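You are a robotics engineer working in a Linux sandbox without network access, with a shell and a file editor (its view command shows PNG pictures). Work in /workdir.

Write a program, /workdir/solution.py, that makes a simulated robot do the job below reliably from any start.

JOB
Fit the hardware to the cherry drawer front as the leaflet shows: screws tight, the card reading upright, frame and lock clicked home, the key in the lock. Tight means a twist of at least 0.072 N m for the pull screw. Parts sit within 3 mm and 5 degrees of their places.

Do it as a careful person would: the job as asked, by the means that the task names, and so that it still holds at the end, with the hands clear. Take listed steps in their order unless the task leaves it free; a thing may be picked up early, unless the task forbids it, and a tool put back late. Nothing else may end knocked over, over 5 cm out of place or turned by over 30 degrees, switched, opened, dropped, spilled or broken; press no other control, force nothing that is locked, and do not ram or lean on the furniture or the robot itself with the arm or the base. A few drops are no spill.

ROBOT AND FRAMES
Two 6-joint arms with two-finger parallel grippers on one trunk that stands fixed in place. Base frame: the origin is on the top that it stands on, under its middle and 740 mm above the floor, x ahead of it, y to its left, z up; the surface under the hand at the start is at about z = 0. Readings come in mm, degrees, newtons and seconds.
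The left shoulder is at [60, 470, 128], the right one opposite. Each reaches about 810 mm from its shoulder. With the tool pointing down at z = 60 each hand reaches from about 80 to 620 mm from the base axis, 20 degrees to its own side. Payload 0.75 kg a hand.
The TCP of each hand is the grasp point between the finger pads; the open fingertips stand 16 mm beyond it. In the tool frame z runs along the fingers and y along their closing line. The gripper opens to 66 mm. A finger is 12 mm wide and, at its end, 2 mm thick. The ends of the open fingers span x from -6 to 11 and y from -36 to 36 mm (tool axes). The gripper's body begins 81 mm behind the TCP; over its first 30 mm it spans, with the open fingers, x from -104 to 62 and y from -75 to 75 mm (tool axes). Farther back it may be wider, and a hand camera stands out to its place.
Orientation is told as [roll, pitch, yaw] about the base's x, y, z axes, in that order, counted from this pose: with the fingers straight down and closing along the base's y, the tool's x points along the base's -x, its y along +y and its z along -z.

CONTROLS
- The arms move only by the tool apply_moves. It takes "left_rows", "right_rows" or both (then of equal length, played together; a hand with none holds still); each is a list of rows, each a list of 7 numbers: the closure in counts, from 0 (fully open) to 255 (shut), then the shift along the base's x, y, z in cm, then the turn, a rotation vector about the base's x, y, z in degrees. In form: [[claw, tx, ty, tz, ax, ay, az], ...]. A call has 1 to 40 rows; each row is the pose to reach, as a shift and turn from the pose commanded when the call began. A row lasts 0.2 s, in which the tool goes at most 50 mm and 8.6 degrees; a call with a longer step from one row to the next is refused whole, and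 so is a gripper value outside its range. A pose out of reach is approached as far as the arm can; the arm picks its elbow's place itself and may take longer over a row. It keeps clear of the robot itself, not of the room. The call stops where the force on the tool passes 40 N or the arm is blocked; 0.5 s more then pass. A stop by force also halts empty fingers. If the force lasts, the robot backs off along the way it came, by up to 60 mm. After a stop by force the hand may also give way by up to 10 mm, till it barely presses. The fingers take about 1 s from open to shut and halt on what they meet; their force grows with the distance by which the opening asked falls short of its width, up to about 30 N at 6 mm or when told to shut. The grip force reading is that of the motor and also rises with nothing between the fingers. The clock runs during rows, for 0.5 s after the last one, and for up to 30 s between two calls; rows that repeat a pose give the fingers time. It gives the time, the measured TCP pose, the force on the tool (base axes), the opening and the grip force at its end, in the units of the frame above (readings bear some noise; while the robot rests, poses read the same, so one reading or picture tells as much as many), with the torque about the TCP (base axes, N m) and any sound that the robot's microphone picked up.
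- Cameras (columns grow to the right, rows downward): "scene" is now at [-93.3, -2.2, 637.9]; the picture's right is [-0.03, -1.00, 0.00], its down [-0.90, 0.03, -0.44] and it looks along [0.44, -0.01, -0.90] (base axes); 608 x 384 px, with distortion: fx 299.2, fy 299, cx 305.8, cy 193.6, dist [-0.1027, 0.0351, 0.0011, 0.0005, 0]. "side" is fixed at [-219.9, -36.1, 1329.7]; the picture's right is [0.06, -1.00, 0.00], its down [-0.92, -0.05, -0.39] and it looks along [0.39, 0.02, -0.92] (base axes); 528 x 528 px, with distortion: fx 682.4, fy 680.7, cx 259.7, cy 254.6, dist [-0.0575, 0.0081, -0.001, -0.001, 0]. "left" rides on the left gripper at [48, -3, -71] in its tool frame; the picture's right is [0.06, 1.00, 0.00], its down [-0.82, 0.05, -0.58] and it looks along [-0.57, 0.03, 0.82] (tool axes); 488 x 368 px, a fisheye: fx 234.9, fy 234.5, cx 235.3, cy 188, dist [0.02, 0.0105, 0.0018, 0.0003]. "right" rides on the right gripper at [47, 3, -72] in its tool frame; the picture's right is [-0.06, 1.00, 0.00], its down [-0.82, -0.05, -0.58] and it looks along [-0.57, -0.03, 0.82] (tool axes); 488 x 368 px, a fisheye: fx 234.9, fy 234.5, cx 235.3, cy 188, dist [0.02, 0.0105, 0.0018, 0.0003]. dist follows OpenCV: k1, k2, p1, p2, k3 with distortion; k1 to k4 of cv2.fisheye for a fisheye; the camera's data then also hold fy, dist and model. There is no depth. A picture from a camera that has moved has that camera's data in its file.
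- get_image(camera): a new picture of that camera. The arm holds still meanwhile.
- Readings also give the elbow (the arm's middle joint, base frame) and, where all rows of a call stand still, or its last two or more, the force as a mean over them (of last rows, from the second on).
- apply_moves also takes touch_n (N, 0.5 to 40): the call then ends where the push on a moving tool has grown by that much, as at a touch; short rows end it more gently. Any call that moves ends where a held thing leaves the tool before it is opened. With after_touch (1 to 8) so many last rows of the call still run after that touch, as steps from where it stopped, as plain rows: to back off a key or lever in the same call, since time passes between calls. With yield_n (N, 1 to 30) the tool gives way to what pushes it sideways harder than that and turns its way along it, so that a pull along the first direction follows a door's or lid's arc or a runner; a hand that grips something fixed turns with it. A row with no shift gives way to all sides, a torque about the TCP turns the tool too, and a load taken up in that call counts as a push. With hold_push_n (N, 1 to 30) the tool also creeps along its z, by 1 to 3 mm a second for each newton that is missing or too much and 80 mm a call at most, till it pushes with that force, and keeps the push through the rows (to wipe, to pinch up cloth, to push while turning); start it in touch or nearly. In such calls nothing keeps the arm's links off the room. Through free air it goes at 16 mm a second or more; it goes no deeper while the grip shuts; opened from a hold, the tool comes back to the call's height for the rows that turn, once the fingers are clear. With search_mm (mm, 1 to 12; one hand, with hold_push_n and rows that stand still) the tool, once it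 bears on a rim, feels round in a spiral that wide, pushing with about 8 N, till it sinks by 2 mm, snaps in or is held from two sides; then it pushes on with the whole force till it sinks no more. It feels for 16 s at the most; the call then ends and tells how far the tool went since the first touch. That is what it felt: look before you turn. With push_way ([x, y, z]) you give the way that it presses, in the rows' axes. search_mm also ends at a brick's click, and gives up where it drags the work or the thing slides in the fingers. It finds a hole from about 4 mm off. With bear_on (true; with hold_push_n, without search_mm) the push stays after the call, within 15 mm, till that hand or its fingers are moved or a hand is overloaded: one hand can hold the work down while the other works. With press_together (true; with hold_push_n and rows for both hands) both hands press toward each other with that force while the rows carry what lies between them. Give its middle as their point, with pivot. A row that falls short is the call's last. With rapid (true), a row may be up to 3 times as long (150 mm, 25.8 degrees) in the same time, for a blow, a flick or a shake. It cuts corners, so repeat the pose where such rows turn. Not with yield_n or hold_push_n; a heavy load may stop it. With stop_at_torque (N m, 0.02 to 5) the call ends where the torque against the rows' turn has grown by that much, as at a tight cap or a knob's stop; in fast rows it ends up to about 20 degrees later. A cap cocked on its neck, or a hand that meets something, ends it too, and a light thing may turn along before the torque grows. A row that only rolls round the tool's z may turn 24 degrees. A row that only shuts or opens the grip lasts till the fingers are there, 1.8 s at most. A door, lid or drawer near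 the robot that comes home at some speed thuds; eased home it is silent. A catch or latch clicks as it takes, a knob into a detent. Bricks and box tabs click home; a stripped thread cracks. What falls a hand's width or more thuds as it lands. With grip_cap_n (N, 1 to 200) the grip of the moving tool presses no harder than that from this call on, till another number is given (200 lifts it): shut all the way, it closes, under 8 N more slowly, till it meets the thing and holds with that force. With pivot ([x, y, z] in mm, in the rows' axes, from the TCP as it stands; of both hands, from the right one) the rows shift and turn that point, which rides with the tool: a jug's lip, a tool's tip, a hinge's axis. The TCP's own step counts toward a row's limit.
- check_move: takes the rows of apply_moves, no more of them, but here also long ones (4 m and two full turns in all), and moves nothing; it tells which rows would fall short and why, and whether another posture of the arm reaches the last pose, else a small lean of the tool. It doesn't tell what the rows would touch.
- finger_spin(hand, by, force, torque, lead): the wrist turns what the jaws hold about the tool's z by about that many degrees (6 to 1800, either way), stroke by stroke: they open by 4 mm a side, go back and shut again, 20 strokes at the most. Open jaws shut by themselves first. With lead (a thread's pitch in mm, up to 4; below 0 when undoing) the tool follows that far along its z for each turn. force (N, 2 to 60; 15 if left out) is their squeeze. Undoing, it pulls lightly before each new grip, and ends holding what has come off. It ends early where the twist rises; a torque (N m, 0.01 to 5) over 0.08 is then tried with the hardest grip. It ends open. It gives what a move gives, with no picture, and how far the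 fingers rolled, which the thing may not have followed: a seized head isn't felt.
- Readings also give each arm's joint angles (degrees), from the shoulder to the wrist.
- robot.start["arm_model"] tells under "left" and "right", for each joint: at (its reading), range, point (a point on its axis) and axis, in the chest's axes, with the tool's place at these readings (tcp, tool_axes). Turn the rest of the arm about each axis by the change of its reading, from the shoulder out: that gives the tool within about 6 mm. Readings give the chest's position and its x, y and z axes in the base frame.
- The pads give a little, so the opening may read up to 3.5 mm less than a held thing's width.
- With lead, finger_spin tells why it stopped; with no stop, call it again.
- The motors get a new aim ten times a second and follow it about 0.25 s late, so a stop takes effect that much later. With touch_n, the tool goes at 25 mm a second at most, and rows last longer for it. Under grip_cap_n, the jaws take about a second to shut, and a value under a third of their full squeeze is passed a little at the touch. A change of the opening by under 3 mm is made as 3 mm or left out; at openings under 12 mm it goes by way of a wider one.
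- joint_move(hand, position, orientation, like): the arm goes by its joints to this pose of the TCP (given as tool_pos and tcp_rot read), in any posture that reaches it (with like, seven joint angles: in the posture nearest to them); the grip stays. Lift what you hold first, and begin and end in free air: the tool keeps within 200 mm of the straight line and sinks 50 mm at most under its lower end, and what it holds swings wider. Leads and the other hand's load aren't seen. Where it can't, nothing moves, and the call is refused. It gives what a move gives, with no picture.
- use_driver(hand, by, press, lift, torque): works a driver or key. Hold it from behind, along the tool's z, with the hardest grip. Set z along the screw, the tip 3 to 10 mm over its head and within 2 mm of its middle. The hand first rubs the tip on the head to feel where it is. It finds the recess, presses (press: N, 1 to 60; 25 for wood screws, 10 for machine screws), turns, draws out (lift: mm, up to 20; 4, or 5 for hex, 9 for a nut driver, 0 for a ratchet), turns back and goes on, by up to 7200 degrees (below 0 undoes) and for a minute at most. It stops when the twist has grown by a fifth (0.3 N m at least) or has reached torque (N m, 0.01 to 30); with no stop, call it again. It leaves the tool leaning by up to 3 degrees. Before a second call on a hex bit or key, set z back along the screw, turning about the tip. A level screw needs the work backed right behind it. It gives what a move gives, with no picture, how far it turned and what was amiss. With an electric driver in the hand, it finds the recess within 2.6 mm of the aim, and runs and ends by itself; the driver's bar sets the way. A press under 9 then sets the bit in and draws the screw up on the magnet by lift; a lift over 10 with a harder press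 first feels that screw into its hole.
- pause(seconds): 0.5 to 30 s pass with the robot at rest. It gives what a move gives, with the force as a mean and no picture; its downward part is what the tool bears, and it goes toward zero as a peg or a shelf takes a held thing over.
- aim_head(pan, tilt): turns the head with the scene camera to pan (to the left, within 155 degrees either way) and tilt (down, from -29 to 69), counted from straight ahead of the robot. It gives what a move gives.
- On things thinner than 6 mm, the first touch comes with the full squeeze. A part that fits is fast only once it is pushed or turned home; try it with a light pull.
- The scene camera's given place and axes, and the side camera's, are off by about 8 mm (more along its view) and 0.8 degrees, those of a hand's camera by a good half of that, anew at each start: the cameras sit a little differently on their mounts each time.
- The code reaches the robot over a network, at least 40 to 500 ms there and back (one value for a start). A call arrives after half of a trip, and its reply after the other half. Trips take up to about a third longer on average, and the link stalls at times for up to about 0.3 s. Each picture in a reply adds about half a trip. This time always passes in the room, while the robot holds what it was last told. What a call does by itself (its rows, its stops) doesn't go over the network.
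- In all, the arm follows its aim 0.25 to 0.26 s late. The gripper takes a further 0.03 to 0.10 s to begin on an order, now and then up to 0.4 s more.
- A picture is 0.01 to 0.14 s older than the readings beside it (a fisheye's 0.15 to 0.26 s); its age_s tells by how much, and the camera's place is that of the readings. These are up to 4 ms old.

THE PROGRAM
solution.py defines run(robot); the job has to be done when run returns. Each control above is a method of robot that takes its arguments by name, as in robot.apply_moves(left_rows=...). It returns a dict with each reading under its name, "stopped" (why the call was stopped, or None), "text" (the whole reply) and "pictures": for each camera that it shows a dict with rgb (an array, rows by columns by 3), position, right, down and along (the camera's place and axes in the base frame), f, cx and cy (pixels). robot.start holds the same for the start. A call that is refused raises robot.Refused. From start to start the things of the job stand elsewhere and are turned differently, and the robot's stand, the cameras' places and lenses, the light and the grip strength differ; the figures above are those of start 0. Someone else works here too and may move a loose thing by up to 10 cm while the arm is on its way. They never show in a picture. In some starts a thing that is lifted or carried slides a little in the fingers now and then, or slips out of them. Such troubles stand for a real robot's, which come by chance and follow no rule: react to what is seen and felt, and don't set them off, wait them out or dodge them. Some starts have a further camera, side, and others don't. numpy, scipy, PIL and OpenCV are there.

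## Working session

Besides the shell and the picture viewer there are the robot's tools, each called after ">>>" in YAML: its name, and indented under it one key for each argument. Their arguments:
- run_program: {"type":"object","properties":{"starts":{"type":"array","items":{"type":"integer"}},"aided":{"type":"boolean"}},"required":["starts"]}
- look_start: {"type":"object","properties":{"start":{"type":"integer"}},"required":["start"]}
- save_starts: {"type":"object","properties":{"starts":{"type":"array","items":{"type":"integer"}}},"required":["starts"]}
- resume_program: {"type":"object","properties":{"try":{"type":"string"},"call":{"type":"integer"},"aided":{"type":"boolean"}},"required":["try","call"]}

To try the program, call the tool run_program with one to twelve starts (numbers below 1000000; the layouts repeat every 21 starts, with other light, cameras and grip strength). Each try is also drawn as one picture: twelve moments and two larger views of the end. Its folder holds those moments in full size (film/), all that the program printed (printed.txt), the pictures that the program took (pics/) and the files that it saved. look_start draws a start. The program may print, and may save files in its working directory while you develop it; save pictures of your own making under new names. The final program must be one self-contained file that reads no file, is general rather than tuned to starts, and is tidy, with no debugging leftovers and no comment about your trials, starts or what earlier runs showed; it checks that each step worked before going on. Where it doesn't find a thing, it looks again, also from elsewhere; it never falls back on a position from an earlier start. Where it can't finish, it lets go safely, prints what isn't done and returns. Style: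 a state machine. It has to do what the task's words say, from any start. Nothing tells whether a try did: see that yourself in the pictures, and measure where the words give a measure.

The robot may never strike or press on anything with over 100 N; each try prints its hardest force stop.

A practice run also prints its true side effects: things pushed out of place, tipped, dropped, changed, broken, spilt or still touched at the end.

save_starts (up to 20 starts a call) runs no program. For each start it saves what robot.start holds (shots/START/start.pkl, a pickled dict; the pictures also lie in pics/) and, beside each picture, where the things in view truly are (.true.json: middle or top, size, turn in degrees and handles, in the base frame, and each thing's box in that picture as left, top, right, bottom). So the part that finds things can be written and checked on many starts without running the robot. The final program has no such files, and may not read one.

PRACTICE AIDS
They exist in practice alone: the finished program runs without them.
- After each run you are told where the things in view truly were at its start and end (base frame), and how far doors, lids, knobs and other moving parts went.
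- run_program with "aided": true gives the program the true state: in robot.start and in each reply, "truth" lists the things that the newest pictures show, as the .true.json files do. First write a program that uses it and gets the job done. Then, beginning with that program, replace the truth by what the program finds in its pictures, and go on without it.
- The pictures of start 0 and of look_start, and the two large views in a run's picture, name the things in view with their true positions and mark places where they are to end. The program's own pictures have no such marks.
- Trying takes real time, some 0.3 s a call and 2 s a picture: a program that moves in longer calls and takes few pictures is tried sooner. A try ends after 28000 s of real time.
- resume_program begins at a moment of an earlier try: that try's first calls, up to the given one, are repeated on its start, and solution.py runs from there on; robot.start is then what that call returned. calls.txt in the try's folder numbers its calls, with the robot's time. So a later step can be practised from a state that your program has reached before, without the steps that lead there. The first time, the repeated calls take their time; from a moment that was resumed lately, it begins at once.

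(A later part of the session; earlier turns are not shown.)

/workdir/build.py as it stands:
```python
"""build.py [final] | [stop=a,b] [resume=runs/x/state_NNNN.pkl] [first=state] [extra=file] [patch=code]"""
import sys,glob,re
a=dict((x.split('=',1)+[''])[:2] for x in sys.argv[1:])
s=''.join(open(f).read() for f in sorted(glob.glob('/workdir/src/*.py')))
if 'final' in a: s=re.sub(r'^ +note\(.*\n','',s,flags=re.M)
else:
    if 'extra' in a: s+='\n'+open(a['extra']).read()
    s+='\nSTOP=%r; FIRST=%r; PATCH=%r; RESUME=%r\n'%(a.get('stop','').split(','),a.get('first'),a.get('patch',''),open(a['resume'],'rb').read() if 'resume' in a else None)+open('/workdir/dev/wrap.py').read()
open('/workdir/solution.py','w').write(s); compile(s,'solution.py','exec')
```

```bash
cd /workdir && ls runs | tail -30; cat dev/wrap.py
```

```text
060_start25
060_start26
061_start27
061_start28
061_start29
061_start30
061_start31
061_start32
061_start33
061_start34
061_start35
061_start36
061_start37
061_start38
062_start28
063_start39
063_start40
063_start41
063_start42
063_start43
063_start44
063_start45
063_start46
063_start47
063_start48
063_start49
063_start50
064_start39
065_start47
066_start43


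# ================= dev wrapper (never in the final program)
import pickle,glob,os,traceback,time
np.set_printoptions(precision=2,suppress=True,linewidth=160)
class Spy:
    def __init__(s,r): s.r=r; s.start=r.start; s.Refused=r.Refused; s.n=0; s.t=r.start.get('time_s',0); s.truth={}; s.log=open('log.txt','w'); s.rep=open('replies.pkl','wb'); s.last=[]
    def __getattr__(s,k):
        f=getattr(s.r,k)
        def g(**kw):
            o=f(**kw); s.n+=1; s.t=o.get('time_s',s.t)
            s.last=o.get('truth') or []
            pickle.dump((s.n,k,kw,{a:b for a,b in o.items() if a not in('pictures','text')}),s.rep); s.rep.flush()
            for t in o.get('truth') or []:
                if isinstance(t,dict): s.truth[t['name']]=t
            extra=[l for l in o.get('text','').split('\n') if not l.startswith(('time_s','left_','right_','chest','head pan','left joints','right joints','taken','truth'))]
            hs=[h for h in('left','right') if h+'_rows' in kw or kw.get('hand')==h]
            s.log.write(f"{s.n} {s.t} {k} {[(a,b) for a,b in kw.items() if 'rows' not in a]} "+' '.join(f"{h[0]} {o.get(h+'_tool_pos')} {o.get(h+'_tcp_rot')} F{o.get(h+'_contact_force')} w{o.get(h+'_grip_width')} g{o.get(h+'_grasp_force')}" for h in hs)+f" {o.get('stopped') or ''} {extra if extra else ''}\n"); s.log.flush()
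            return o
        return g
SPY=None; NF=[0]
_print=print
def print(*a):
    t=' '.join(str(x) for x in a); SPY.log.write('> '+t+'\n'); SPY.log.flush()
    if t[:1].isupper(): _print(f'{SPY.n}',t[:100])
def note(*a): print(*a)
_fit=fit
def fit(pairs,T,spread,*a,**k):
    T2,m=_fit(pairs,T,spread,*a,**k); f=sys._getframe(1); who=(f.f_back if f.f_code.co_name=='<genexpr>' else f).f_code.co_name
    if who=='hunt' and hasattr(pairs[0][0],'_n'): return T2,m
    NF[0]+=1; v,M=pairs[-1]
    SPY.log.write(f"   fit{NF[0]} {who} match {m:.2f} d {(inv(T)@T2)[:3,3]} {rotvec((inv(T)@T2)[:3,:3])} at {T2[:3,3]} yaw {heading(T2):.2f} tilt {np.degrees(T2[:2,2])}\n")
    for v,M in pairs:
        if not hasattr(v,'_n'): v._n=NF[0]*10+[id(p[0]) for p in pairs].index(id(v)); cv2.imwrite(f'view{v._n}.png',v.image[...,:3].astype(np.uint8))
    pickle.dump((who,[(dict(v.__dict__,image=v._n,hidden=cv2.imencode('.png',v.hidden)[1]),M.astype(np.float32)) for v,M in pairs],T,spread,T2,m),open(f'fit{NF[0]:03d}.pkl','wb'))
    return T2,m
import sys
def _state(j):
    return {k:({a:b for a,b in v.__dict__.items() if a!='robot'} if isinstance(v,Arm) else v) for k,v in j.__dict__.items() if k not in('robot','troubles')}
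_step=Job.step
def _st(j,state):
    SPY.log.write(f'=== {state} {getattr(j,"name",None)} after call {SPY.n} t={SPY.t}\n'); pickle.dump((state,SPY.t,SPY.n,_state(j)),open(f'state_{SPY.n:04d}.pkl','wb'))
    if state in STOP or f'{state}:{getattr(j,"name",0)}' in STOP: return 'end'
    try: return _step(j,state)
    except Trouble as e:
        nm=(j.name or 'front').split()[-1].replace('tightening','screwdriver')
        note('truth',j.arm.T[:3,3].round(),[(t['name'],t['centre'],t.get('yaw'),t.get('tilt')) for t in SPY.truth.values() if 'yaw' in t and t['name'].endswith(nm)])
        raise
Job.step=_st
def run(robot):
    try: _run(robot)
    except Exception as e: SPY.log.write('EXC '+traceback.format_exc()); _print('EXC',repr(e)[:200]); SPY.log.close()
def _run(robot):
    global SPY
    SPY=Spy(robot); t=robot.start.get('time_s',0); t0=time.time()
    if RESUME and t>0:
        state,_,n,d=pickle.loads(RESUME); SPY.n=n
        j=Job.__new__(Job); j.robot=SPY
        for k,v in d.items():
            if k in('left','right'):
                a=Arm.__new__(Arm); a.point=np.zeros(3); a.load=0.; a.leans={}; a.__dict__.update(v); a.robot=SPY; v=a
            setattr(j,k,v)
        j.__dict__.setdefault('loose',None); j.__dict__.setdefault('touches',0); j.__dict__.setdefault('troubles',[])
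        if (FIRST or state) in('take','choose','fetch_driver','check','press','tuck','seek'): j.held=None
        for a in(j.left,j.right): a.read(SPY.pause(seconds=.5))
        if j.loose is None and (FIRST or state) in('check','press','tuck'): j.loose=j.target()
        exec(PATCH)
        j.run(FIRST or state)
    else:
        j=Job(SPY); exec(PATCH); j.run()
    SPY.log.write('real %.0f s\n'%(time.time()-t0)); SPY.log.close()
```

```bash
cd /workdir && python3 build.py && cp -r src /tmp/src_067 && wc -l solution.py
```

```text
1707 solution.py
```

>>> run_program:
  starts: [39,43,51,52,53,54,55,56,57,58,59,60]
  aided: true

```text
start 39: the program ran to its end; ended at 973 s after 580 calls; force stops 0; side effects: none; picture: runs/067_start39/film.png
truly, at the start (base frame, mm): cherry drawer front middle [308.0, -65.0, 10.0], turned -88.0 degrees; pull backplate middle [325.0, 284.0, 26.0], turned -71.0 degrees; drawer pull middle [435.0, 321.0, 31.0], turned -71.0 degrees; label card middle [361.0, -311.0, 31.0], turned -60.0 degrees; lock ring middle [269.0, 265.0, 26.0], turned -71.0 degrees; drawer key middle [289.0, 208.0, 25.0], turned -71.0 degrees; pull screw middle [188.0, -291.0, 32.0], turned -107.0 degrees; pull screw middle [226.0, -303.0, 32.0], turned -107.0 degrees; card frame middle [383.0, 303.0, 16.0], turned -71.0 degrees; drawer lock middle [250.0, 321.0, 16.0], turned -71.0 degrees; hardware board middle [350.0, 292.0, 14.0], turned -71.0 degrees; electric cross screwdriver middle [469.0, -310.0, 159.0], turned -78.0 degrees; way bar (green end pushed in: it drives in; red: o middle [465.0, -311.0, 108.0], slid to 5.0 (shut -5.0, open 5.0); electric cross screwdriver shaft middle [470.0, -310.0, 55.0], turned to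 -0.0 degrees (shut 0.0, open 360.0); card rest middle [361.0, -311.0, 15.0], turned -60.0 degrees; screw block middle [207.0, -297.0, 15.0], turned -107.0 degrees
truly, at the end (base frame, mm): cherry drawer front middle [281.0, -30.0, 10.0], turned 11.0 degrees; pull backplate middle [287.0, -63.0, 20.0], turned 11.0 degrees; drawer pull middle [287.0, -64.0, 36.0], turned 11.0 degrees; label card middle [275.0, 2.0, 18.0], turned 11.0 degrees; lock ring middle [388.0, 23.0, 20.0], turned 11.0 degrees; drawer key middle [388.0, 23.0, 31.0], turned 11.0 degrees; pull screw middle [228.0, -75.0, 19.0], turned -45.0 degrees; pull screw middle [346.0, -52.0, 19.0], turned 168.0 degrees; card frame middle [275.0, 1.0, 19.0], turned 10.0 degrees; drawer lock middle [388.0, 23.0, 16.0], turned 11.0 degrees; electric cross screwdriver middle [468.0, -311.0, 159.0], turned -79.0 degrees; cross screwdriver middle [487.0, -391.0, 101.0], turned -78.0 degrees; screw block middle [204.0, -298.0, 15.0], turned -106.0 degrees; way bar (green end pushed in: it drives in; red: o middle [464.0, -312.0, 108.0], slid to 5.0 (shut -5.0, open 5.0); card rest middle [361.0, -311.0, 15.0], turned -61.0 degrees; hardware board middle [349.0, 292.0, 14.0], turned -71.0 degrees
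truly, parts that move: way bar (green end pushed in: it drives in; red: o slides from -5 (shut) to 5 (open) mm: 5 at the start, 5 to 5 on the way, 5 at the end; electric cross screwdriver shaft turns from 0 (shut) to 360 (open) degrees: -0 at the start, -4800.5 to -0 on the way, -4800.4 at the end
406 Trouble in carry: the left arm was stopped: stopped in row 5 (left hand): the held thing left the to
580 All the hardware is fitted.

start 43: the program ran to its end; ended at 382 s after 174 calls; force stops 0; side effects: none; picture: runs/067_start43/film.png
truly, at the start (base frame, mm): cherry drawer front middle [230.0, -6.0, 10.0], turned -100.0 degrees; pull backplate middle [402.0, 297.0, 26.0], turned -87.0 degrees; drawer pull middle [518.0, 303.0, 31.0], turned -87.0 degrees; label card middle [285.0, -395.0, 31.0], turned -99.0 degrees; lock ring middle [343.0, 295.0, 26.0], turned -87.0 degrees; drawer key middle [347.0, 235.0, 25.0], turned -87.0 degrees; pull screw middle [193.0, -251.0, 32.0], turned -101.0 degrees; pull screw middle [232.0, -259.0, 32.0], turned -101.0 degrees; card frame middle [463.0, 300.0, 16.0], turned -87.0 degrees; drawer lock middle [341.0, 355.0, 16.0], turned -87.0 degrees; hardware board middle [428.0, 298.0, 14.0], turned -87.0 degrees; electric cross screwdriver middle [377.0, -309.0, 159.0], turned -89.0 degrees; way bar (green end pushed in: it drives in; red: o middle [372.0, -309.0, 108.0], slid to 5.0 (shut -5.0, open 5.0); screw block middle [213.0, -255.0, 15.0], turned -101.0 degrees; electric cross screwdriver shaft middle [378.0, -309.0, 55.0], turned to -0.0 degrees (shut 0.0, open 360.0); drawer front leaflet middle [681.0, 56.0, 133.0], turned -88.0 degrees
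truly, at the end (base frame, mm): cherry drawer front middle [255.0, 0.0, 10.0], turned -4.0 degrees; pull backplate middle [252.0, -34.0, 21.0], turned -4.0 degrees; drawer pull middle [397.0, 178.0, 18.0], turned -51.0 degrees; label card middle [285.0, -395.0, 31.0], turned -99.0 degrees; lock ring middle [343.0, 295.0, 26.0], turned -87.0 degrees; drawer key middle [347.0, 235.0, 25.0], turned -87.0 degrees; pull screw middle [193.0, -251.0, 32.0], turned -101.0 degrees; pull screw middle [232.0, -259.0, 32.0], turned -101.0 degrees; card frame middle [463.0, 300.0, 16.0], turned -87.0 degrees; drawer lock middle [341.0, 355.0, 16.0], turned -87.0 degrees; cross screwdriver middle [380.0, -392.0, 101.0], turned -89.0 degrees; electric cross screwdriver middle [377.0, -309.0, 159.0], turned -89.0 degrees; way bar (green end pushed in: it drives in; red: o middle [372.0, -309.0, 108.0], slid to 5.0 (shut -5.0, open 5.0); card rest middle [285.0, -395.0, 15.0], turned -99.0 degrees; tool block middle [379.0, -351.0, 35.0], turned -89.0 degrees; electric cross screwdriver shaft middle [378.0, -309.0, 55.0], turned to -0.0 degrees (shut 0.0, open 360.0)
truly, parts that move: way bar (green end pushed in: it drives in; red: o slides from -5 (shut) to 5 (open) mm: 5 at the start, 5 to 5 on the way, 5 at the end; electric cross screwdriver shaft turns from 0 (shut) to 360 (open) degrees: -0 at the start, -0 to -0 on the way, -0 at the end
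80 Trouble in carry: the left arm was stopped: stopped in row 10 (left hand): the held thing left the t
94 Trouble in seek: the pull is nowhere to be seen
107 Trouble in seek: the pull is nowhere to be seen
120 Trouble in seek: the pull is nowhere to be seen
133 Trouble in seek: the pull is nowhere to be seen
146 Trouble in seek: the pull is nowhere to be seen
159 Trouble in seek: the pull is nowhere to be seen
172 Trouble in seek: the pull is nowhere to be seen
174 Not done: pull, near screw, far screw, tightening, card, frame, ring, lock, key

start 51: the program ran to its end; ended at 1195 s after 625 calls; force stops 0; side effects: none; picture: runs/067_start51/film.png
truly, at the start (base frame, mm): cherry drawer front middle [319.0, 46.0, 10.0], turned -87.0 degrees; pull backplate middle [402.0, 339.0, 26.0], turned -87.0 degrees; drawer pull middle [517.0, 346.0, 31.0], turned -87.0 degrees; label card middle [283.0, -262.0, 31.0], turned -115.0 degrees; lock ring middle [343.0, 335.0, 26.0], turned -87.0 degrees; drawer key middle [347.0, 276.0, 25.0], turned -87.0 degrees; pull screw middle [125.0, -170.0, 32.0], turned -113.0 degrees; pull screw middle [161.0, -186.0, 32.0], turned -113.0 degrees; card frame middle [463.0, 342.0, 16.0], turned -87.0 degrees; drawer lock middle [339.0, 395.0, 16.0], turned -87.0 degrees; electric cross screwdriver middle [395.0, -218.0, 159.0], turned -80.0 degrees; way bar (green end pushed in: it drives in; red: o middle [391.0, -219.0, 108.0], slid to 5.0 (shut -5.0, open 5.0); hardware board middle [428.0, 340.0, 14.0], turned -87.0 degrees; screw block middle [143.0, -178.0, 15.0], turned -113.0 degrees; card rest middle [283.0, -262.0, 15.0], turned -115.0 degrees; cross screwdriver middle [411.0, -300.0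, 101.0], turned -80.0 degrees
truly, at the end (base frame, mm): cherry drawer front middle [259.0, 1.0, 10.0], turned -3.0 degrees; pull backplate middle [257.0, -33.0, 20.0], turned -3.0 degrees; drawer pull middle [257.0, -33.0, 36.0], turned -3.0 degrees; label card middle [260.0, 34.0, 18.0], turned -2.0 degrees; lock ring middle [375.0, 28.0, 20.0], turned -4.0 degrees; drawer key middle [375.0, 29.0, 31.0], turned -3.0 degrees; pull screw middle [197.0, -30.0, 19.0], turned -59.0 degrees; pull screw middle [317.0, -35.0, 19.0], turned 137.0 degrees; card frame middle [260.0, 33.0, 19.0], turned -3.0 degrees; drawer lock middle [375.0, 28.0, 16.0], turned -3.0 degrees; cross screwdriver middle [411.0, -300.0, 101.0], turned -80.0 degrees; electric cross screwdriver middle [395.0, -218.0, 159.0], turned -80.0 degrees; way bar (green end pushed in: it drives in; red: o middle [391.0, -219.0, 108.0], slid to 5.0 (shut -5.0, open 5.0); card rest middle [283.0, -262.0, 15.0], turned -115.0 degrees; hardware board middle [426.0, 341.0, 14.0], turned -87.0 degrees; tool block middle [403.0, -259.0, 35.0], turned -80.0 degrees
truly, parts that move: way bar (green end pushed in: it drives in; red: o slides from -5 (shut) to 5 (open) mm: 5 at the start, 5 to 5 on the way, 5 at the end; electric cross screwdriver shaft turns from 0 (shut) to 360 (open) degrees: -0 at the start, -4818.8 to -0 on the way, -4818.8 at the end
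379 Trouble in lift: the left arm was stopped: stopped in row 5 (left hand): the held thing left the too
400 Trouble in carry: the left arm was stopped: stopped in row 9 (left hand): the held thing left the to
625 All the hardware is fitted.

start 52: the program ran to its end; ended at 444 s after 245 calls; force stops 0; side effects: none; picture: runs/067_start52/film.png
truly, at the start (base frame, mm): cherry drawer front middle [231.0, -35.0, 10.0], turned -91.0 degrees; pull backplate middle [351.0, 253.0, 26.0], turned -86.0 degrees; drawer pull middle [467.0, 260.0, 31.0], turned -86.0 degrees; label card middle [228.0, -431.0, 31.0], turned -90.0 degrees; lock ring middle [292.0, 249.0, 26.0], turned -86.0 degrees; drawer key middle [297.0, 189.0, 25.0], turned -86.0 degrees; pull screw middle [231.0, -281.0, 32.0], turned -61.0 degrees; pull screw middle [266.0, -262.0, 32.0], turned -61.0 degrees; card frame middle [412.0, 257.0, 16.0], turned -86.0 degrees; drawer lock middle [288.0, 309.0, 16.0], turned -86.0 degrees; electric cross screwdriver middle [396.0, -262.0, 159.0], turned -87.0 degrees; way bar (green end pushed in: it drives in; red: o middle [391.0, -262.0, 108.0], slid to 5.0 (shut -5.0, open 5.0); electric cross screwdriver shaft middle [397.0, -262.0, 55.0], turned to -0.0 degrees (shut 0.0, open 360.0); hardware board middle [377.0, 254.0, 14.0], turned -86.0 degrees; screw block middle [248.0, -272.0, 15.0], turned -61.0 degrees; cross screwdriver middle [401.0, -345.0, 101.0], turned -87.0 degrees
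truly, at the end (base frame, mm): cherry drawer front middle [252.0, -4.0, 10.0], turned -5.0 degrees; pull backplate middle [250.0, -37.0, 21.0], turned -5.0 degrees; drawer pull middle [249.0, -37.0, 37.0], turned -5.0 degrees; label card middle [228.0, -431.0, 31.0], turned -90.0 degrees; lock ring middle [292.0, 249.0, 26.0], turned -86.0 degrees; drawer key middle [297.0, 189.0, 25.0], turned -86.0 degrees; pull screw middle [190.0, -32.0, 24.0], turned -140.0 degrees; pull screw middle [265.0, -262.0, 32.0], turned -61.0 degrees; card frame middle [412.0, 257.0, 16.0], turned -86.0 degrees; drawer lock middle [288.0, 309.0, 16.0], turned -86.0 degrees; cross screwdriver middle [401.0, -345.0, 101.0], turned -87.0 degrees; card rest middle [228.0, -431.0, 15.0], turned -90.0 degrees; electric cross screwdriver middle [396.0, -262.0, 159.0], turned -87.0 degrees; way bar (green end pushed in: it drives in; red: o middle [391.0, -262.0, 108.0], slid to 5.0 (shut -5.0, open 5.0); screw block middle [248.0, -272.0, 15.0], turned -61.0 degrees; tool block middle [399.0, -304.0, 35.0], turned -87.0 degrees
truly, parts that move: way bar (green end pushed in: it drives in; red: o slides from -5 (shut) to 5 (open) mm: 5 at the start, 5 to 5 on the way, 5 at the end; electric cross screwdriver shaft turns from 0 (shut) to 360 (open) degrees: -0 at the start, -0 to -0 on the way, -0 at the end
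144 Trouble in check: the near screw lies beside its place
158 Trouble in seek: the near screw is nowhere to be seen
172 Trouble in seek: the near screw is nowhere to be seen
186 Trouble in seek: the near screw is nowhere to be seen
200 Trouble in seek: the near screw is nowhere to be seen
214 Trouble in seek: the near screw is nowhere to be seen
228 Trouble in seek: the near screw is nowhere to be seen
242 Trouble in seek: the near screw is nowhere to be seen
245 Not done: near screw, far screw, tightening, card, frame, ring, lock, key

start 53: the program ran to its end; ended at 921 s after 568 calls; force stops 0; side effects: none; picture: runs/067_start53/film.png
truly, at the start (base frame, mm): cherry drawer front middle [279.0, -53.0, 10.0], turned -101.0 degrees; pull backplate middle [257.0, 250.0, 26.0], turned -87.0 degrees; drawer pull middle [372.0, 257.0, 31.0], turned -87.0 degrees; label card middle [267.0, -390.0, 31.0], turned -66.0 degrees; lock ring middle [198.0, 246.0, 26.0], turned -87.0 degrees; drawer key middle [202.0, 186.0, 25.0], turned -87.0 degrees; pull screw middle [299.0, -278.0, 32.0], turned -99.0 degrees; pull screw middle [339.0, -284.0, 32.0], turned -99.0 degrees; card frame middle [318.0, 253.0, 16.0], turned -87.0 degrees; drawer lock middle [194.0, 306.0, 16.0], turned -87.0 degrees; hardware board middle [283.0, 251.0, 14.0], turned -87.0 degrees; electric cross screwdriver middle [483.0, -265.0, 159.0], turned -86.0 degrees; way bar (green end pushed in: it drives in; red: o middle [478.0, -265.0, 108.0], slid to 5.0 (shut -5.0, open 5.0); screw block middle [319.0, -281.0, 15.0], turned -99.0 degrees; electric cross screwdriver shaft middle [483.0, -265.0, 55.0], turned to -0.0 degrees (shut 0.0, open 360.0); cross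 screwdriver middle [490.0, -348.0, 101.0], turned -86.0 degrees
truly, at the end (base frame, mm): cherry drawer front middle [267.0, -10.0, 10.0], turned 1.0 degrees; pull backplate middle [268.0, -44.0, 20.0], turned 1.0 degrees; drawer pull middle [268.0, -44.0, 36.0], turned 1.0 degrees; label card middle [266.0, 22.0, 18.0], turned 1.0 degrees; lock ring middle [382.0, 24.0, 20.0], turned 0.0 degrees; drawer key middle [382.0, 24.0, 31.0], turned 1.0 degrees; pull screw middle [208.0, -45.0, 19.0], turned 5.0 degrees; pull screw middle [328.0, -43.0, 19.0], turned 137.0 degrees; card frame middle [267.0, 22.0, 19.0], turned 1.0 degrees; drawer lock middle [382.0, 23.0, 16.0], turned -1.0 degrees; card rest middle [267.0, -390.0, 15.0], turned -66.0 degrees; cross screwdriver middle [490.0, -348.0, 101.0], turned -86.0 degrees; screw block middle [319.0, -280.0, 15.0], turned -100.0 degrees; electric cross screwdriver middle [481.0, -265.0, 159.0], turned -86.0 degrees; hardware board middle [282.0, 253.0, 14.0], turned -88.0 degrees; way bar (green end pushed in: it drives in; red: o middle [477.0, -265.0, 108.0], slid to 5.0 (shut -5.0, open 5.0)
truly, parts that move: way bar (green end pushed in: it drives in; red: o slides from -5 (shut) to 5 (open) mm: 5 at the start, 5 to 5 on the way, 5 at the end; electric cross screwdriver shaft turns from 0 (shut) to 360 (open) degrees: -0 at the start, -4912.1 to 0.9 on the way, -4912 at the end
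568 All the hardware is fitted.

start 54: the program ran to its end; ended at 910 s after 610 calls; force stops 0; side effects: none; picture: runs/067_start54/film.png
truly, at the start (base frame, mm): cherry drawer front middle [239.0, -56.0, 10.0], turned -85.0 degrees; pull backplate middle [195.0, 247.0, 26.0], turned -94.0 degrees; drawer pull middle [310.0, 238.0, 31.0], turned -94.0 degrees; label card middle [293.0, -418.0, 31.0], turned -56.0 degrees; lock ring middle [136.0, 252.0, 26.0], turned -94.0 degrees; drawer key middle [132.0, 192.0, 25.0], turned -94.0 degrees; pull screw middle [267.0, -302.0, 32.0], turned -95.0 degrees; pull screw middle [307.0, -305.0, 32.0], turned -95.0 degrees; card frame middle [255.0, 243.0, 16.0], turned -94.0 degrees; drawer lock middle [140.0, 311.0, 16.0], turned -94.0 degrees; electric cross screwdriver middle [418.0, -221.0, 159.0], turned -60.0 degrees; way bar (green end pushed in: it drives in; red: o middle [414.0, -224.0, 108.0], slid to 5.0 (shut -5.0, open 5.0); electric cross screwdriver shaft middle [419.0, -221.0, 55.0], turned to -0.0 degrees (shut 0.0, open 360.0); cross screwdriver middle [461.0, -293.0, 101.0], turned -60.0 degrees; tool block middle [440.0, -257.0, 35.0], turned -60.0 degrees; screw block middle [287.0, -304.0, 15.0], turned -95.0 degrees
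truly, at the end (base frame, mm): cherry drawer front middle [262.0, -15.0, 10.0], turned 1.0 degrees; pull backplate middle [262.0, -49.0, 20.0], turned 1.0 degrees; drawer pull middle [263.0, -49.0, 36.0], turned 1.0 degrees; label card middle [261.0, 17.0, 18.0], turned 1.0 degrees; lock ring middle [376.0, 19.0, 20.0], turned 1.0 degrees; drawer key middle [377.0, 19.0, 31.0], turned 1.0 degrees; pull screw middle [202.0, -50.0, 19.0], turned 9.0 degrees; pull screw middle [322.0, -48.0, 19.0], turned 118.0 degrees; card frame middle [261.0, 17.0, 19.0], turned 1.0 degrees; drawer lock middle [376.0, 19.0, 16.0], turned 0.0 degrees; card rest middle [293.0, -418.0, 15.0], turned -56.0 degrees; screw block middle [284.0, -305.0, 15.0], turned -94.0 degrees; cross screwdriver middle [461.0, -293.0, 101.0], turned -60.0 degrees; electric cross screwdriver middle [416.0, -220.0, 159.0], turned -59.0 degrees; way bar (green end pushed in: it drives in; red: o middle [413.0, -222.0, 108.0], slid to 5.0 (shut -5.0, open 5.0); hardware board middle [220.0, 246.0, 14.0], turned -95.0 degrees
truly, parts that move: way bar (green end pushed in: it drives in; red: o slides from -5 (shut) to 5 (open) mm: 5 at the start, 5 to 5 on the way, 5 at the end; electric cross screwdriver shaft turns from 0 (shut) to 360 (open) degrees: -0 at the start, -4840.7 to 1.1 on the way, -4840.5 at the end
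425 Trouble in carry: the left arm was stopped: stopped in row 14 (left hand): the held thing left the t
610 All the hardware is fitted.

start 55: the program ran to its end; ended at 988 s after 524 calls; force stops 0; side effects: none; picture: runs/067_start55/film.png
truly, at the start (base frame, mm): cherry drawer front middle [312.0, -45.0, 10.0], turned -84.0 degrees; pull backplate middle [271.0, 285.0, 26.0], turned -67.0 degrees; drawer pull middle [378.0, 329.0, 31.0], turned -67.0 degrees; label card middle [229.0, -419.0, 31.0], turned -67.0 degrees; lock ring middle [216.0, 262.0, 26.0], turned -67.0 degrees; drawer key middle [240.0, 207.0, 25.0], turned -67.0 degrees; pull screw middle [160.0, -303.0, 32.0], turned -64.0 degrees; pull screw middle [196.0, -286.0, 32.0], turned -64.0 degrees; card frame middle [327.0, 308.0, 16.0], turned -67.0 degrees; drawer lock middle [193.0, 318.0, 16.0], turned -67.0 degrees; hardware board middle [295.0, 295.0, 14.0], turned -67.0 degrees; electric cross screwdriver middle [388.0, -331.0, 159.0], turned -87.0 degrees; way bar (green end pushed in: it drives in; red: o middle [383.0, -331.0, 108.0], slid to 5.0 (shut -5.0, open 5.0); screw block middle [178.0, -294.0, 15.0], turned -64.0 degrees; electric cross screwdriver shaft middle [388.0, -331.0, 55.0], turned to -0.0 degrees (shut 0.0, open 360.0); tool block middle [391.0, -373.0, 35.0], turned -87.0 degrees
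truly, at the end (base frame, mm): cherry drawer front middle [281.0, -21.0, 10.0], turned 10.0 degrees; pull backplate middle [287.0, -55.0, 20.0], turned 10.0 degrees; drawer pull middle [287.0, -55.0, 36.0], turned 10.0 degrees; label card middle [276.0, 11.0, 18.0], turned 9.0 degrees; lock ring middle [389.0, 30.0, 20.0], turned 9.0 degrees; drawer key middle [389.0, 30.0, 31.0], turned 10.0 degrees; pull screw middle [228.0, -65.0, 19.0], turned -7.0 degrees; pull screw middle [346.0, -45.0, 19.0], turned -156.0 degrees; card frame middle [276.0, 10.0, 19.0], turned 9.0 degrees; drawer lock middle [389.0, 30.0, 16.0], turned 10.0 degrees; cross screwdriver middle [393.0, -414.0, 101.0], turned -87.0 degrees; electric cross screwdriver middle [387.0, -331.0, 159.0], turned -87.0 degrees; way bar (green end pushed in: it drives in; red: o middle [383.0, -331.0, 108.0], slid to 5.0 (shut -5.0, open 5.0); card rest middle [229.0, -419.0, 15.0], turned -67.0 degrees; electric cross screwdriver shaft middle [389.0, -331.0, 55.0], turned to -5036.7 degrees (shut 0.0, open 360.0); tool block middle [391.0, -373.0, 35.0], turned -87.0 degrees
truly, parts that move: way bar (green end pushed in: it drives in; red: o slides from -5 (shut) to 5 (open) mm: 5 at the start, 5 to 5 on the way, 5 at the end; electric cross screwdriver shaft turns from 0 (shut) to 360 (open) degrees: -0 at the start, -5036.7 to 0.6 on the way, -5036.7 at the end
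524 All the hardware is fitted.

start 56: the program ran to its end; ended at 933 s after 560 calls; force stops 0; side effects: none; picture: runs/067_start56/film.png
truly, at the start (base frame, mm): cherry drawer front middle [282.0, -64.0, 10.0], turned -76.0 degrees; pull backplate middle [320.0, 289.0, 26.0], turned -73.0 degrees; drawer pull middle [431.0, 324.0, 31.0], turned -73.0 degrees; label card middle [196.0, -357.0, 31.0], turned -91.0 degrees; lock ring middle [264.0, 271.0, 26.0], turned -73.0 degrees; drawer key middle [283.0, 214.0, 25.0], turned -73.0 degrees; pull screw middle [299.0, -308.0, 32.0], turned -75.0 degrees; pull screw middle [337.0, -298.0, 32.0], turned -75.0 degrees; card frame middle [378.0, 307.0, 16.0], turned -73.0 degrees; drawer lock middle [246.0, 328.0, 16.0], turned -73.0 degrees; hardware board middle [345.0, 297.0, 14.0], turned -73.0 degrees; electric cross screwdriver middle [484.0, -274.0, 159.0], turned -56.0 degrees; way bar (green end pushed in: it drives in; red: o middle [480.0, -276.0, 108.0], slid to 5.0 (shut -5.0, open 5.0); screw block middle [318.0, -303.0, 15.0], turned -75.0 degrees; drawer front leaflet middle [676.0, 28.0, 133.0], turned -91.0 degrees; tool block middle [508.0, -308.0, 35.0], turned -56.0 degrees
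truly, at the end (base frame, mm): cherry drawer front middle [266.0, -27.0, 10.0], turned 16.0 degrees; pull backplate middle [275.0, -60.0, 20.0], turned 16.0 degrees; drawer pull middle [276.0, -59.0, 36.0], turned 16.0 degrees; label card middle [258.0, 5.0, 18.0], turned 15.0 degrees; lock ring middle [368.0, 35.0, 20.0], turned 16.0 degrees; drawer key middle [369.0, 36.0, 31.0], turned 16.0 degrees; pull screw middle [218.0, -76.0, 19.0], turned 34.0 degrees; pull screw middle [333.0, -43.0, 19.0], turned 171.0 degrees; card frame middle [258.0, 4.0, 19.0], turned 16.0 degrees; drawer lock middle [368.0, 35.0, 16.0], turned 17.0 degrees; card rest middle [196.0, -357.0, 15.0], turned -91.0 degrees; screw block middle [317.0, -304.0, 15.0], turned -75.0 degrees; electric cross screwdriver middle [484.0, -275.0, 159.0], turned -57.0 degrees; hardware board middle [345.0, 297.0, 14.0], turned -73.0 degrees; way bar (green end pushed in: it drives in; red: o middle [480.0, -277.0, 108.0], slid to 5.0 (shut -5.0, open 5.0); cross screwdriver middle [532.0, -342.0, 101.0], turned -56.0 degrees
truly, parts that move: way bar (green end pushed in: it drives in; red: o slides from -5 (shut) to 5 (open) mm: 5 at the start, 5 to 5 on the way, 5 at the end; electric cross screwdriver shaft turns from 0 (shut) to 360 (open) degrees: -0 at the start, -4802.1 to -0 on the way, -4802.1 at the end
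560 All the hardware is fitted.

start 57: the program ran to its end; ended at 635 s after 1132 calls; force stops 0; side effects: none; picture: runs/067_start57/film.png
truly, at the start (base frame, mm): cherry drawer front middle [318.0, -34.0, 10.0], turned -101.0 degrees; pull backplate middle [287.0, 280.0, 26.0], turned -82.0 degrees; drawer pull middle [402.0, 296.0, 31.0], turned -82.0 degrees; label card middle [176.0, -376.0, 31.0], turned -67.0 degrees; lock ring middle [229.0, 272.0, 26.0], turned -82.0 degrees; drawer key middle [238.0, 213.0, 25.0], turned -82.0 degrees; pull screw middle [235.0, -265.0, 32.0], turned -101.0 degrees; pull screw middle [274.0, -273.0, 32.0], turned -101.0 degrees; card frame middle [348.0, 289.0, 16.0], turned -82.0 degrees; drawer lock middle [221.0, 332.0, 16.0], turned -82.0 degrees; hardware board middle [313.0, 284.0, 14.0], turned -82.0 degrees; screw block middle [255.0, -269.0, 15.0], turned -101.0 degrees; electric cross screwdriver middle [430.0, -343.0, 159.0], turned -107.0 degrees; drawer front leaflet middle [661.0, -48.0, 133.0], turned -105.0 degrees; way bar (green end pushed in: it drives in; red: o middle [425.0, -341.0, 108.0], slid to 5.0 (shut -5.0, open 5.0); electric cross screwdriver shaft middle [431.0, -342.0, 55.0], turned to -0.0 degrees (shut 0.0, open 360.0)
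truly, at the end (base frame, mm): cherry drawer front middle [270.0, -7.0, 10.0], turned -1.0 degrees; pull backplate middle [270.0, -40.0, 20.0], turned -1.0 degrees; drawer pull middle [270.0, -40.0, 36.0], turned -1.0 degrees; label card middle [176.0, -376.0, 31.0], turned -67.0 degrees; lock ring middle [229.0, 272.0, 26.0], turned -82.0 degrees; drawer key middle [238.0, 213.0, 25.0], turned -82.0 degrees; pull screw middle [210.0, -40.0, 19.0], turned 1.0 degrees; pull screw middle [330.0, -41.0, 19.0], turned 123.0 degrees; card frame middle [348.0, 289.0, 16.0], turned -82.0 degrees; drawer lock middle [221.0, 332.0, 16.0], turned -82.0 degrees; cross screwdriver middle [407.0, -423.0, 101.0], turned -107.0 degrees; electric cross screwdriver middle [428.0, -344.0, 159.0], turned -106.0 degrees; way bar (green end pushed in: it drives in; red: o middle [425.0, -342.0, 108.0], slid to 5.0 (shut -5.0, open 5.0); card rest middle [176.0, -376.0, 15.0], turned -67.0 degrees; tool block middle [419.0, -383.0, 35.0], turned -107.0 degrees; electric cross screwdriver shaft middle [431.0, -343.0, 55.0], turned to -4837.3 degrees (shut 0.0, open 360.0)
truly, parts that move: way bar (green end pushed in: it drives in; red: o slides from -5 (shut) to 5 (open) mm: 5 at the start, 5 to 5 on the way, 5 at the end; electric cross screwdriver shaft turns from 0 (shut) to 360 (open) degrees: -0 at the start, -4837.8 to 0.6 on the way, -4837.3 at the end
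437 Trouble in take: the card is out of reach
536 Trouble in take: the card is out of reach
635 Trouble in take: the card is out of reach
734 Trouble in take: the card is out of reach
833 Trouble in take: the card is out of reach
932 Trouble in take: the card is out of reach
1031 Trouble in take: the card is out of reach
1130 Trouble in take: the card is out of reach
1132 Not done: card, frame, ring, lock, key

start 58: the program ran to its end; ended at 975 s after 569 calls; force stops 0; side effects: none; picture: runs/067_start58/film.png
truly, at the start (base frame, mm): cherry drawer front middle [245.0, -76.0, 10.0], turned -92.0 degrees; pull backplate middle [297.0, 247.0, 26.0], turned -90.0 degrees; drawer pull middle [413.0, 247.0, 31.0], turned -90.0 degrees; label card middle [278.0, -397.0, 31.0], turned -105.0 degrees; lock ring middle [238.0, 247.0, 26.0], turned -90.0 degrees; drawer key middle [239.0, 187.0, 25.0], turned -90.0 degrees; pull screw middle [190.0, -298.0, 32.0], turned -101.0 degrees; pull screw middle [229.0, -305.0, 32.0], turned -101.0 degrees; card frame middle [358.0, 247.0, 16.0], turned -90.0 degrees; drawer lock middle [238.0, 307.0, 16.0], turned -90.0 degrees; hardware board middle [323.0, 247.0, 14.0], turned -90.0 degrees; electric cross screwdriver middle [382.0, -324.0, 159.0], turned -96.0 degrees; way bar (green end pushed in: it drives in; red: o middle [378.0, -323.0, 108.0], slid to 5.0 (shut -5.0, open 5.0); electric cross screwdriver shaft middle [383.0, -324.0, 55.0], turned to -0.0 degrees (shut 0.0, open 360.0); screw block middle [209.0, -301.0, 15.0], turned -101.0 degrees; cross screwdriver middle [374.0, -407.0, 101.0], turned -96.0 degrees
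truly, at the end (base frame, mm): cherry drawer front middle [276.0, -17.0, 10.0], turned 6.0 degrees; pull backplate middle [280.0, -51.0, 20.0], turned 6.0 degrees; drawer pull middle [280.0, -51.0, 36.0], turned 7.0 degrees; label card middle [272.0, 14.0, 18.0], turned 6.0 degrees; lock ring middle [386.0, 27.0, 20.0], turned 7.0 degrees; drawer key middle [386.0, 27.0, 31.0], turned 5.0 degrees; pull screw middle [220.0, -58.0, 19.0], turned 26.0 degrees; pull screw middle [339.0, -45.0, 19.0], turned 149.0 degrees; card frame middle [272.0, 14.0, 19.0], turned 6.0 degrees; drawer lock middle [387.0, 27.0, 16.0], turned 6.0 degrees; cross screwdriver middle [374.0, -407.0, 101.0], turned -96.0 degrees; electric cross screwdriver middle [383.0, -322.0, 159.0], turned -97.0 degrees; way bar (green end pushed in: it drives in; red: o middle [378.0, -322.0, 109.0], slid to 5.0 (shut -5.0, open 5.0); card rest middle [278.0, -397.0, 15.0], turned -105.0 degrees; tool block middle [379.0, -366.0, 35.0], turned -96.0 degrees; electric cross screwdriver shaft middle [383.0, -323.0, 55.0], turned to -4849.7 degrees (shut 0.0, open 360.0)
truly, parts that move: way bar (green end pushed in: it drives in; red: o slides from -5 (shut) to 5 (open) mm: 5 at the start, 5 to 5 on the way, 5 at the end; electric cross screwdriver shaft turns from 0 (shut) to 360 (open) degrees: -0 at the start, -4849.7 to -0 on the way, -4849.7 at the end
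569 All the hardware is fitted.

start 59: the program ran to its end; ended at 879 s after 552 calls; force stops 0; side effects: none; picture: runs/067_start59/film.png
truly, at the start (base frame, mm): cherry drawer front middle [252.0, -66.0, 10.0], turned -87.0 degrees; pull backplate middle [338.0, 261.0, 26.0], turned -103.0 degrees; drawer pull middle [451.0, 235.0, 31.0], turned -103.0 degrees; label card middle [330.0, -353.0, 31.0], turned -84.0 degrees; lock ring middle [280.0, 274.0, 26.0], turned -103.0 degrees; drawer key middle [268.0, 215.0, 25.0], turned -103.0 degrees; pull screw middle [199.0, -305.0, 32.0], turned -100.0 degrees; pull screw middle [238.0, -312.0, 32.0], turned -100.0 degrees; card frame middle [397.0, 247.0, 16.0], turned -103.0 degrees; drawer lock middle [294.0, 332.0, 16.0], turned -103.0 degrees; electric cross screwdriver middle [503.0, -301.0, 159.0], turned -125.0 degrees; way bar (green end pushed in: it drives in; red: o middle [500.0, -298.0, 108.0], slid to 5.0 (shut -5.0, open 5.0); hardware board middle [363.0, 255.0, 14.0], turned -103.0 degrees; cross screwdriver middle [457.0, -370.0, 101.0], turned -125.0 degrees; screw block middle [219.0, -308.0, 15.0], turned -100.0 degrees; card rest middle [330.0, -353.0, 15.0], turned -84.0 degrees
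truly, at the end (base frame, mm): cherry drawer front middle [278.0, -19.0, 10.0], turned 4.0 degrees; pull backplate middle [280.0, -53.0, 20.0], turned 4.0 degrees; drawer pull middle [280.0, -53.0, 36.0], turned 4.0 degrees; label card middle [276.0, 13.0, 18.0], turned 4.0 degrees; lock ring middle [390.0, 21.0, 20.0], turned 4.0 degrees; drawer key middle [390.0, 21.0, 31.0], turned 3.0 degrees; pull screw middle [220.0, -57.0, 19.0], turned -30.0 degrees; pull screw middle [340.0, -49.0, 19.0], turned -132.0 degrees; card frame middle [275.0, 13.0, 19.0], turned 4.0 degrees; drawer lock middle [390.0, 21.0, 16.0], turned 4.0 degrees; cross screwdriver middle [457.0, -370.0, 101.0], turned -125.0 degrees; card rest middle [330.0, -353.0, 15.0], turned -84.0 degrees; screw block middle [214.0, -311.0, 15.0], turned -100.0 degrees; electric cross screwdriver middle [503.0, -300.0, 159.0], turned -125.0 degrees; way bar (green end pushed in: it drives in; red: o middle [500.0, -298.0, 108.0], slid to 5.0 (shut -5.0, open 5.0); tool block middle [480.0, -336.0, 35.0], turned -125.0 degrees
truly, parts that move: way bar (green end pushed in: it drives in; red: o slides from -5 (shut) to 5 (open) mm: 5 at the start, 5 to 5 on the way, 5 at the end; electric cross screwdriver shaft turns from 0 (shut) to 360 (open) degrees: -0 at the start, -4914.9 to 0.1 on the way, -4914.4 at the end
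552 All the hardware is fitted.

start 60: the program ran to its end; ended at 1129 s after 593 calls; force stops 0; side effects: none; picture: runs/067_start60/film.png
truly, at the start (base frame, mm): cherry drawer front middle [308.0, -65.0, 10.0], turned -88.0 degrees; pull backplate middle [325.0, 284.0, 26.0], turned -71.0 degrees; drawer pull middle [435.0, 321.0, 31.0], turned -71.0 degrees; label card middle [361.0, -311.0, 31.0], turned -60.0 degrees; lock ring middle [269.0, 265.0, 26.0], turned -71.0 degrees; drawer key middle [289.0, 208.0, 25.0], turned -71.0 degrees; pull screw middle [188.0, -291.0, 32.0], turned -107.0 degrees; pull screw middle [226.0, -303.0, 32.0], turned -107.0 degrees; card frame middle [383.0, 303.0, 16.0], turned -71.0 degrees; drawer lock middle [250.0, 321.0, 16.0], turned -71.0 degrees; hardware board middle [350.0, 292.0, 14.0], turned -71.0 degrees; electric cross screwdriver middle [469.0, -310.0, 159.0], turned -78.0 degrees; way bar (green end pushed in: it drives in; red: o middle [465.0, -311.0, 108.0], slid to 5.0 (shut -5.0, open 5.0); screw block middle [207.0, -297.0, 15.0], turned -107.0 degrees; card rest middle [361.0, -311.0, 15.0], turned -60.0 degrees; cross screwdriver middle [487.0, -391.0, 101.0], turned -78.0 degrees
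truly, at the end (base frame, mm): cherry drawer front middle [281.0, -28.0, 10.0], turned 11.0 degrees; pull backplate middle [288.0, -62.0, 20.0], turned 11.0 degrees; drawer pull middle [288.0, -62.0, 36.0], turned 11.0 degrees; label card middle [275.0, 3.0, 18.0], turned 11.0 degrees; lock ring middle [388.0, 26.0, 20.0], turned 2.0 degrees; drawer key middle [388.0, 26.0, 31.0], turned 12.0 degrees; pull screw middle [229.0, -73.0, 19.0], turned -4.0 degrees; pull screw middle [347.0, -50.0, 19.0], turned 171.0 degrees; card frame middle [275.0, 3.0, 19.0], turned 11.0 degrees; drawer lock middle [388.0, 26.0, 16.0], turned 11.0 degrees; electric cross screwdriver middle [469.0, -312.0, 159.0], turned -79.0 degrees; cross screwdriver middle [487.0, -392.0, 101.0], turned -78.0 degrees; screw block middle [204.0, -298.0, 15.0], turned -105.0 degrees; way bar (green end pushed in: it drives in; red: o middle [465.0, -312.0, 108.0], slid to 5.0 (shut -5.0, open 5.0); card rest middle [361.0, -311.0, 15.0], turned -60.0 degrees; hardware board middle [350.0, 292.0, 14.0], turned -71.0 degrees
truly, parts that move: way bar (green end pushed in: it drives in; red: o slides from -5 (shut) to 5 (open) mm: 5 at the start, 5 to 5 on the way, 5 at the end; electric cross screwdriver shaft turns from 0 (shut) to 360 (open) degrees: -0 at the start, -4887.5 to 0.8 on the way, -4887.3 at the end
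593 All the hardware is fitted.
```

```bash
cd /workdir && sed -n 1,12p dev/lg.py; for s in 39 43 51 54; do echo == $s; grep -n "left the tool" runs/067_start$s/log.txt | cut -c1-330;  grep -A3 "Trouble in\|^> truth" runs/067_start$s/log.txt | grep "truth" | head -3 | cut -c1-250; done; cd dev; python3 slide2.py 067
```

```text
"""lg.py run [start=N] [part=name] [from=call] [to=call] [all=1|2] : compact log"""
import sys,glob,re
a=dict(x.split('=') for x in sys.argv[2:])
for d in sorted(glob.glob(f"/workdir/runs/{int(sys.argv[1]):03d}_start{a.get('start','*')}")):
  n=0; part=''; out=[]; print('#####',d[-12:])
  for l in open(d+'/log.txt'):
    m=re.match(r'(\d+) ',l)
    if m: n=int(m[1])
    if l.startswith('==='): part=l
    if not int(a.get('from',0))<=n<=int(a.get('to',1e9)) or not re.search(a.get('part',''),part): continue
    l=l.rstrip()
    if 'get_image' in l: continue
== 39
1233:406 705.2 apply_moves [] l [280.2, 5.0, 58.8] [1.8, -1.4, 10.7] F[2.3, -4.5, 1.1] w2.4 g0.0 stopped in row 5 (left hand): the held thing left the tool; the commanded pose is now the measured one ['stopped in row 5 (left hand): the held thing left the tool; the commanded pose is now the measured one']
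1235:> Trouble in carry: the left arm was stopped: stopped in row 5 (left hand): the held thing left the tool
> truth [280.   5.  59.] [('card frame', [274.0, 1.0, 20.0], 11.0, 0)]
== 43
200:80 141.6 apply_moves [] l [376.5, 127.9, 102.8] [-2.1, 0.2, -45.2] F[2.0, -1.5, 1.4] w0.0 g14.5 stopped in row 10 (left hand): the held thing left the tool; the commanded pose is now the measured one ['stopped in row 10 (left hand): the held thing left the tool; the commanded pose is now the measured one']
202:> Trouble in carry: the left arm was stopped: stopped in row 10 (left hand): the held thing left the tool
> truth [376. 128. 103.] [('drawer pull', [397.0, 178.0, 18.0], -51.0, 100)]
> truth [370.  26. 135.] [('drawer pull', [397.0, 178.0, 18.0], -51.0, 100)]
> truth [370.  27. 130.] [('drawer pull', [397.0, 178.0, 18.0], -51.0, 100)]
== 51
1079:379 757.5 apply_moves [] l [465.7, 339.0, 87.7] [-2.2, 0.9, -84.9] F[-1.5, 0.4, -0.4] w0.0 g25.2 stopped in row 5 (left hand): the held thing left the tool; the commanded pose is now the measured one ['stopped in row 5 (left hand): the held thing left the tool; the commanded pose is now the measured one']
1081:> Trouble in lift: the left arm was stopped: stopped in row 5 (left hand): the held thing left the tool
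1129:400 796.1 apply_moves [] l [371.0, 214.3, 87.0] [8.6, 1.1, -50.5] F[-4.7, 5.5, -2.7] w0.0 g25.5 stopped in row 9 (left hand): the held thing left the tool; the commanded pose is now the measured one ['stopped in row 9 (left hand): the held thing left the tool; the commanded pose is now the measured one']
1131:> Trouble in carry: the left arm was stopped: stopped in row 9 (left hand): the held thing left the tool
> truth [466. 339.  88.] [('card frame', [457.0, 342.0, 23.0], -87.0, 17)]
> truth [371. 214.  87.] [('card frame', [409.0, 271.0, 19.0], -63.0, 8)]
== 54
1274:425 658.2 apply_moves [] l [257.2, 83.9, 89.9] [0.0, -0.7, -26.8] F[-0.5, 0.1, -0.1] w0.0 g15.7 stopped in row 14 (left hand): the held thing left the tool; the commanded pose is now the measured one ['stopped in row 14 (left hand): the held thing left the tool; the commanded pose is now the measured one']
1276:> Trouble in carry: the left arm was stopped: stopped in row 14 (left hand): the held thing left the tool
> truth [257.  84.  90.] [('card frame', [252.0, 111.0, 9.0], -34.0, 17)]
067 39 frame@406/carry:OUT
067 43 pull@80/carry:OUT
067 51 frame@400/carry:OUT
067 54 frame@425/carry:OUT
Counter({'carries': 90})
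```

View /workdir/runs/067_start43/film.png

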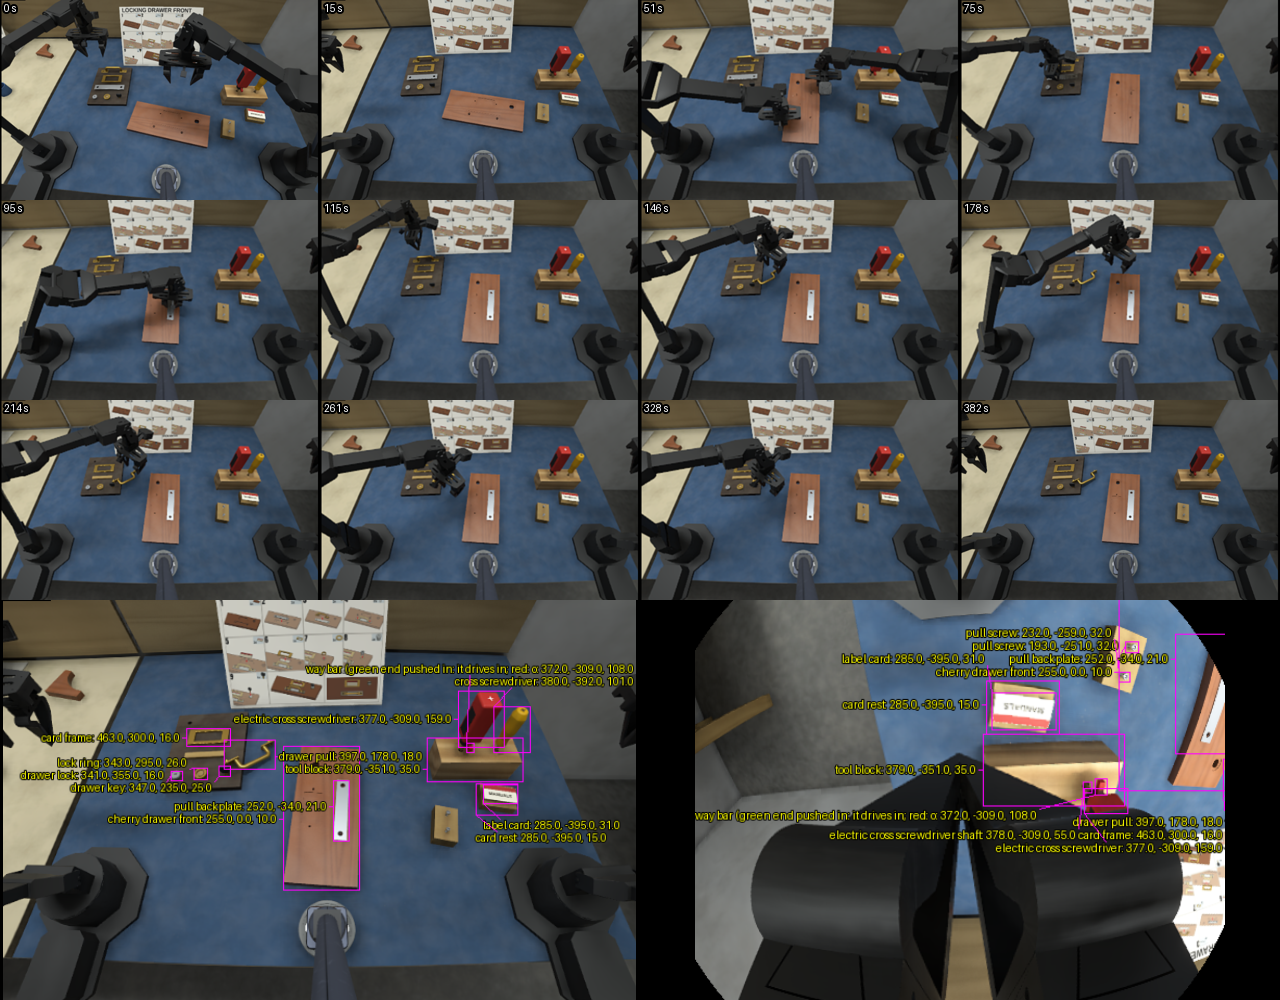

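```bash
cd /workdir/dev; ls ../runs | cut -c1-3 | uniq -c | awk '$1>=4' | tr '\n' ' '; echo; python3 slide2.py $(ls ../runs | cut -c1-3 | uniq -c | awk '$1>=4 && $2>=40 {print $2}') 2>&1 | tail -50
```

```text
      4 048       6 053       6 054      12 055       6 060      12 061      12 063      12 067 
048 0 card@220/take:-6 card@221/take:-11 card@222/take:-27 card@224/carry:-8 frame@289/carry:OUT
048 2 card@241/take:-5 card@242/take:-9 card@243/take:-30 card@245/carry:-8
048 3 card@222/carry:OUT
053 0 pull@104/carry:-4
053 15 near screw@130/carry:-3 far screw@189/carry:-6
053 2 pull@78/take:-6
053 9 pull@90/carry:-6
054 0 pull@82/carry:-4 key@562/carry:-3
054 15 far screw@183/carry:-4
054 9 pull@97/carry:-5 frame@394/carry:OUT
055 13 plate@45/carry:-5 pull@82/carry:-3
055 14 card@337/carry:-3
055 17 pull@81/carry:-4 frame@397/carry:OUT
060 21 plate@44/carry:-40 plate@70/carry:OUT
060 22 plate@47/carry:-50 card@383/carry:-48 card@419/carry:OUT card@456/carry:OUT
060 23 plate@50/carry:-44 plate@70/carry:OUT card@404/carry:-49 frame@502/carry:-62 ring@574/carry:-48
060 24 plate@46/carry:-53 far screw@217/carry:-7 card@380/carry:-64 frame@507/carry:-47 frame@531/carry:OUT ring@599/carry:-65
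060 25 plate@47/carry:-49 far screw@192/carry:-4 card@342/carry:-50
061 29 lock@517/take:OUT
061 32 frame@351/take:OUT key@519/carry:-3
061 35 key@617/carry:-3
061 36 near screw@133/carry:-4 far screw@190/carry:-4
061 37 pull@98/take:-8 pull@102/carry:-4
061 38 pull@106/carry:-4
063 42 key@552/carry:-3
063 45 far screw@182/carry:-8
063 47 far screw@187/carry:-4
063 49 pull@90/take:-14
063 50 plate@39/take:OUT card@423/lay:-4
067 39 frame@406/carry:OUT
067 43 pull@80/carry:OUT
067 51 frame@400/carry:OUT
067 54 frame@425/carry:OUT
Counter({'carries': 466})
```

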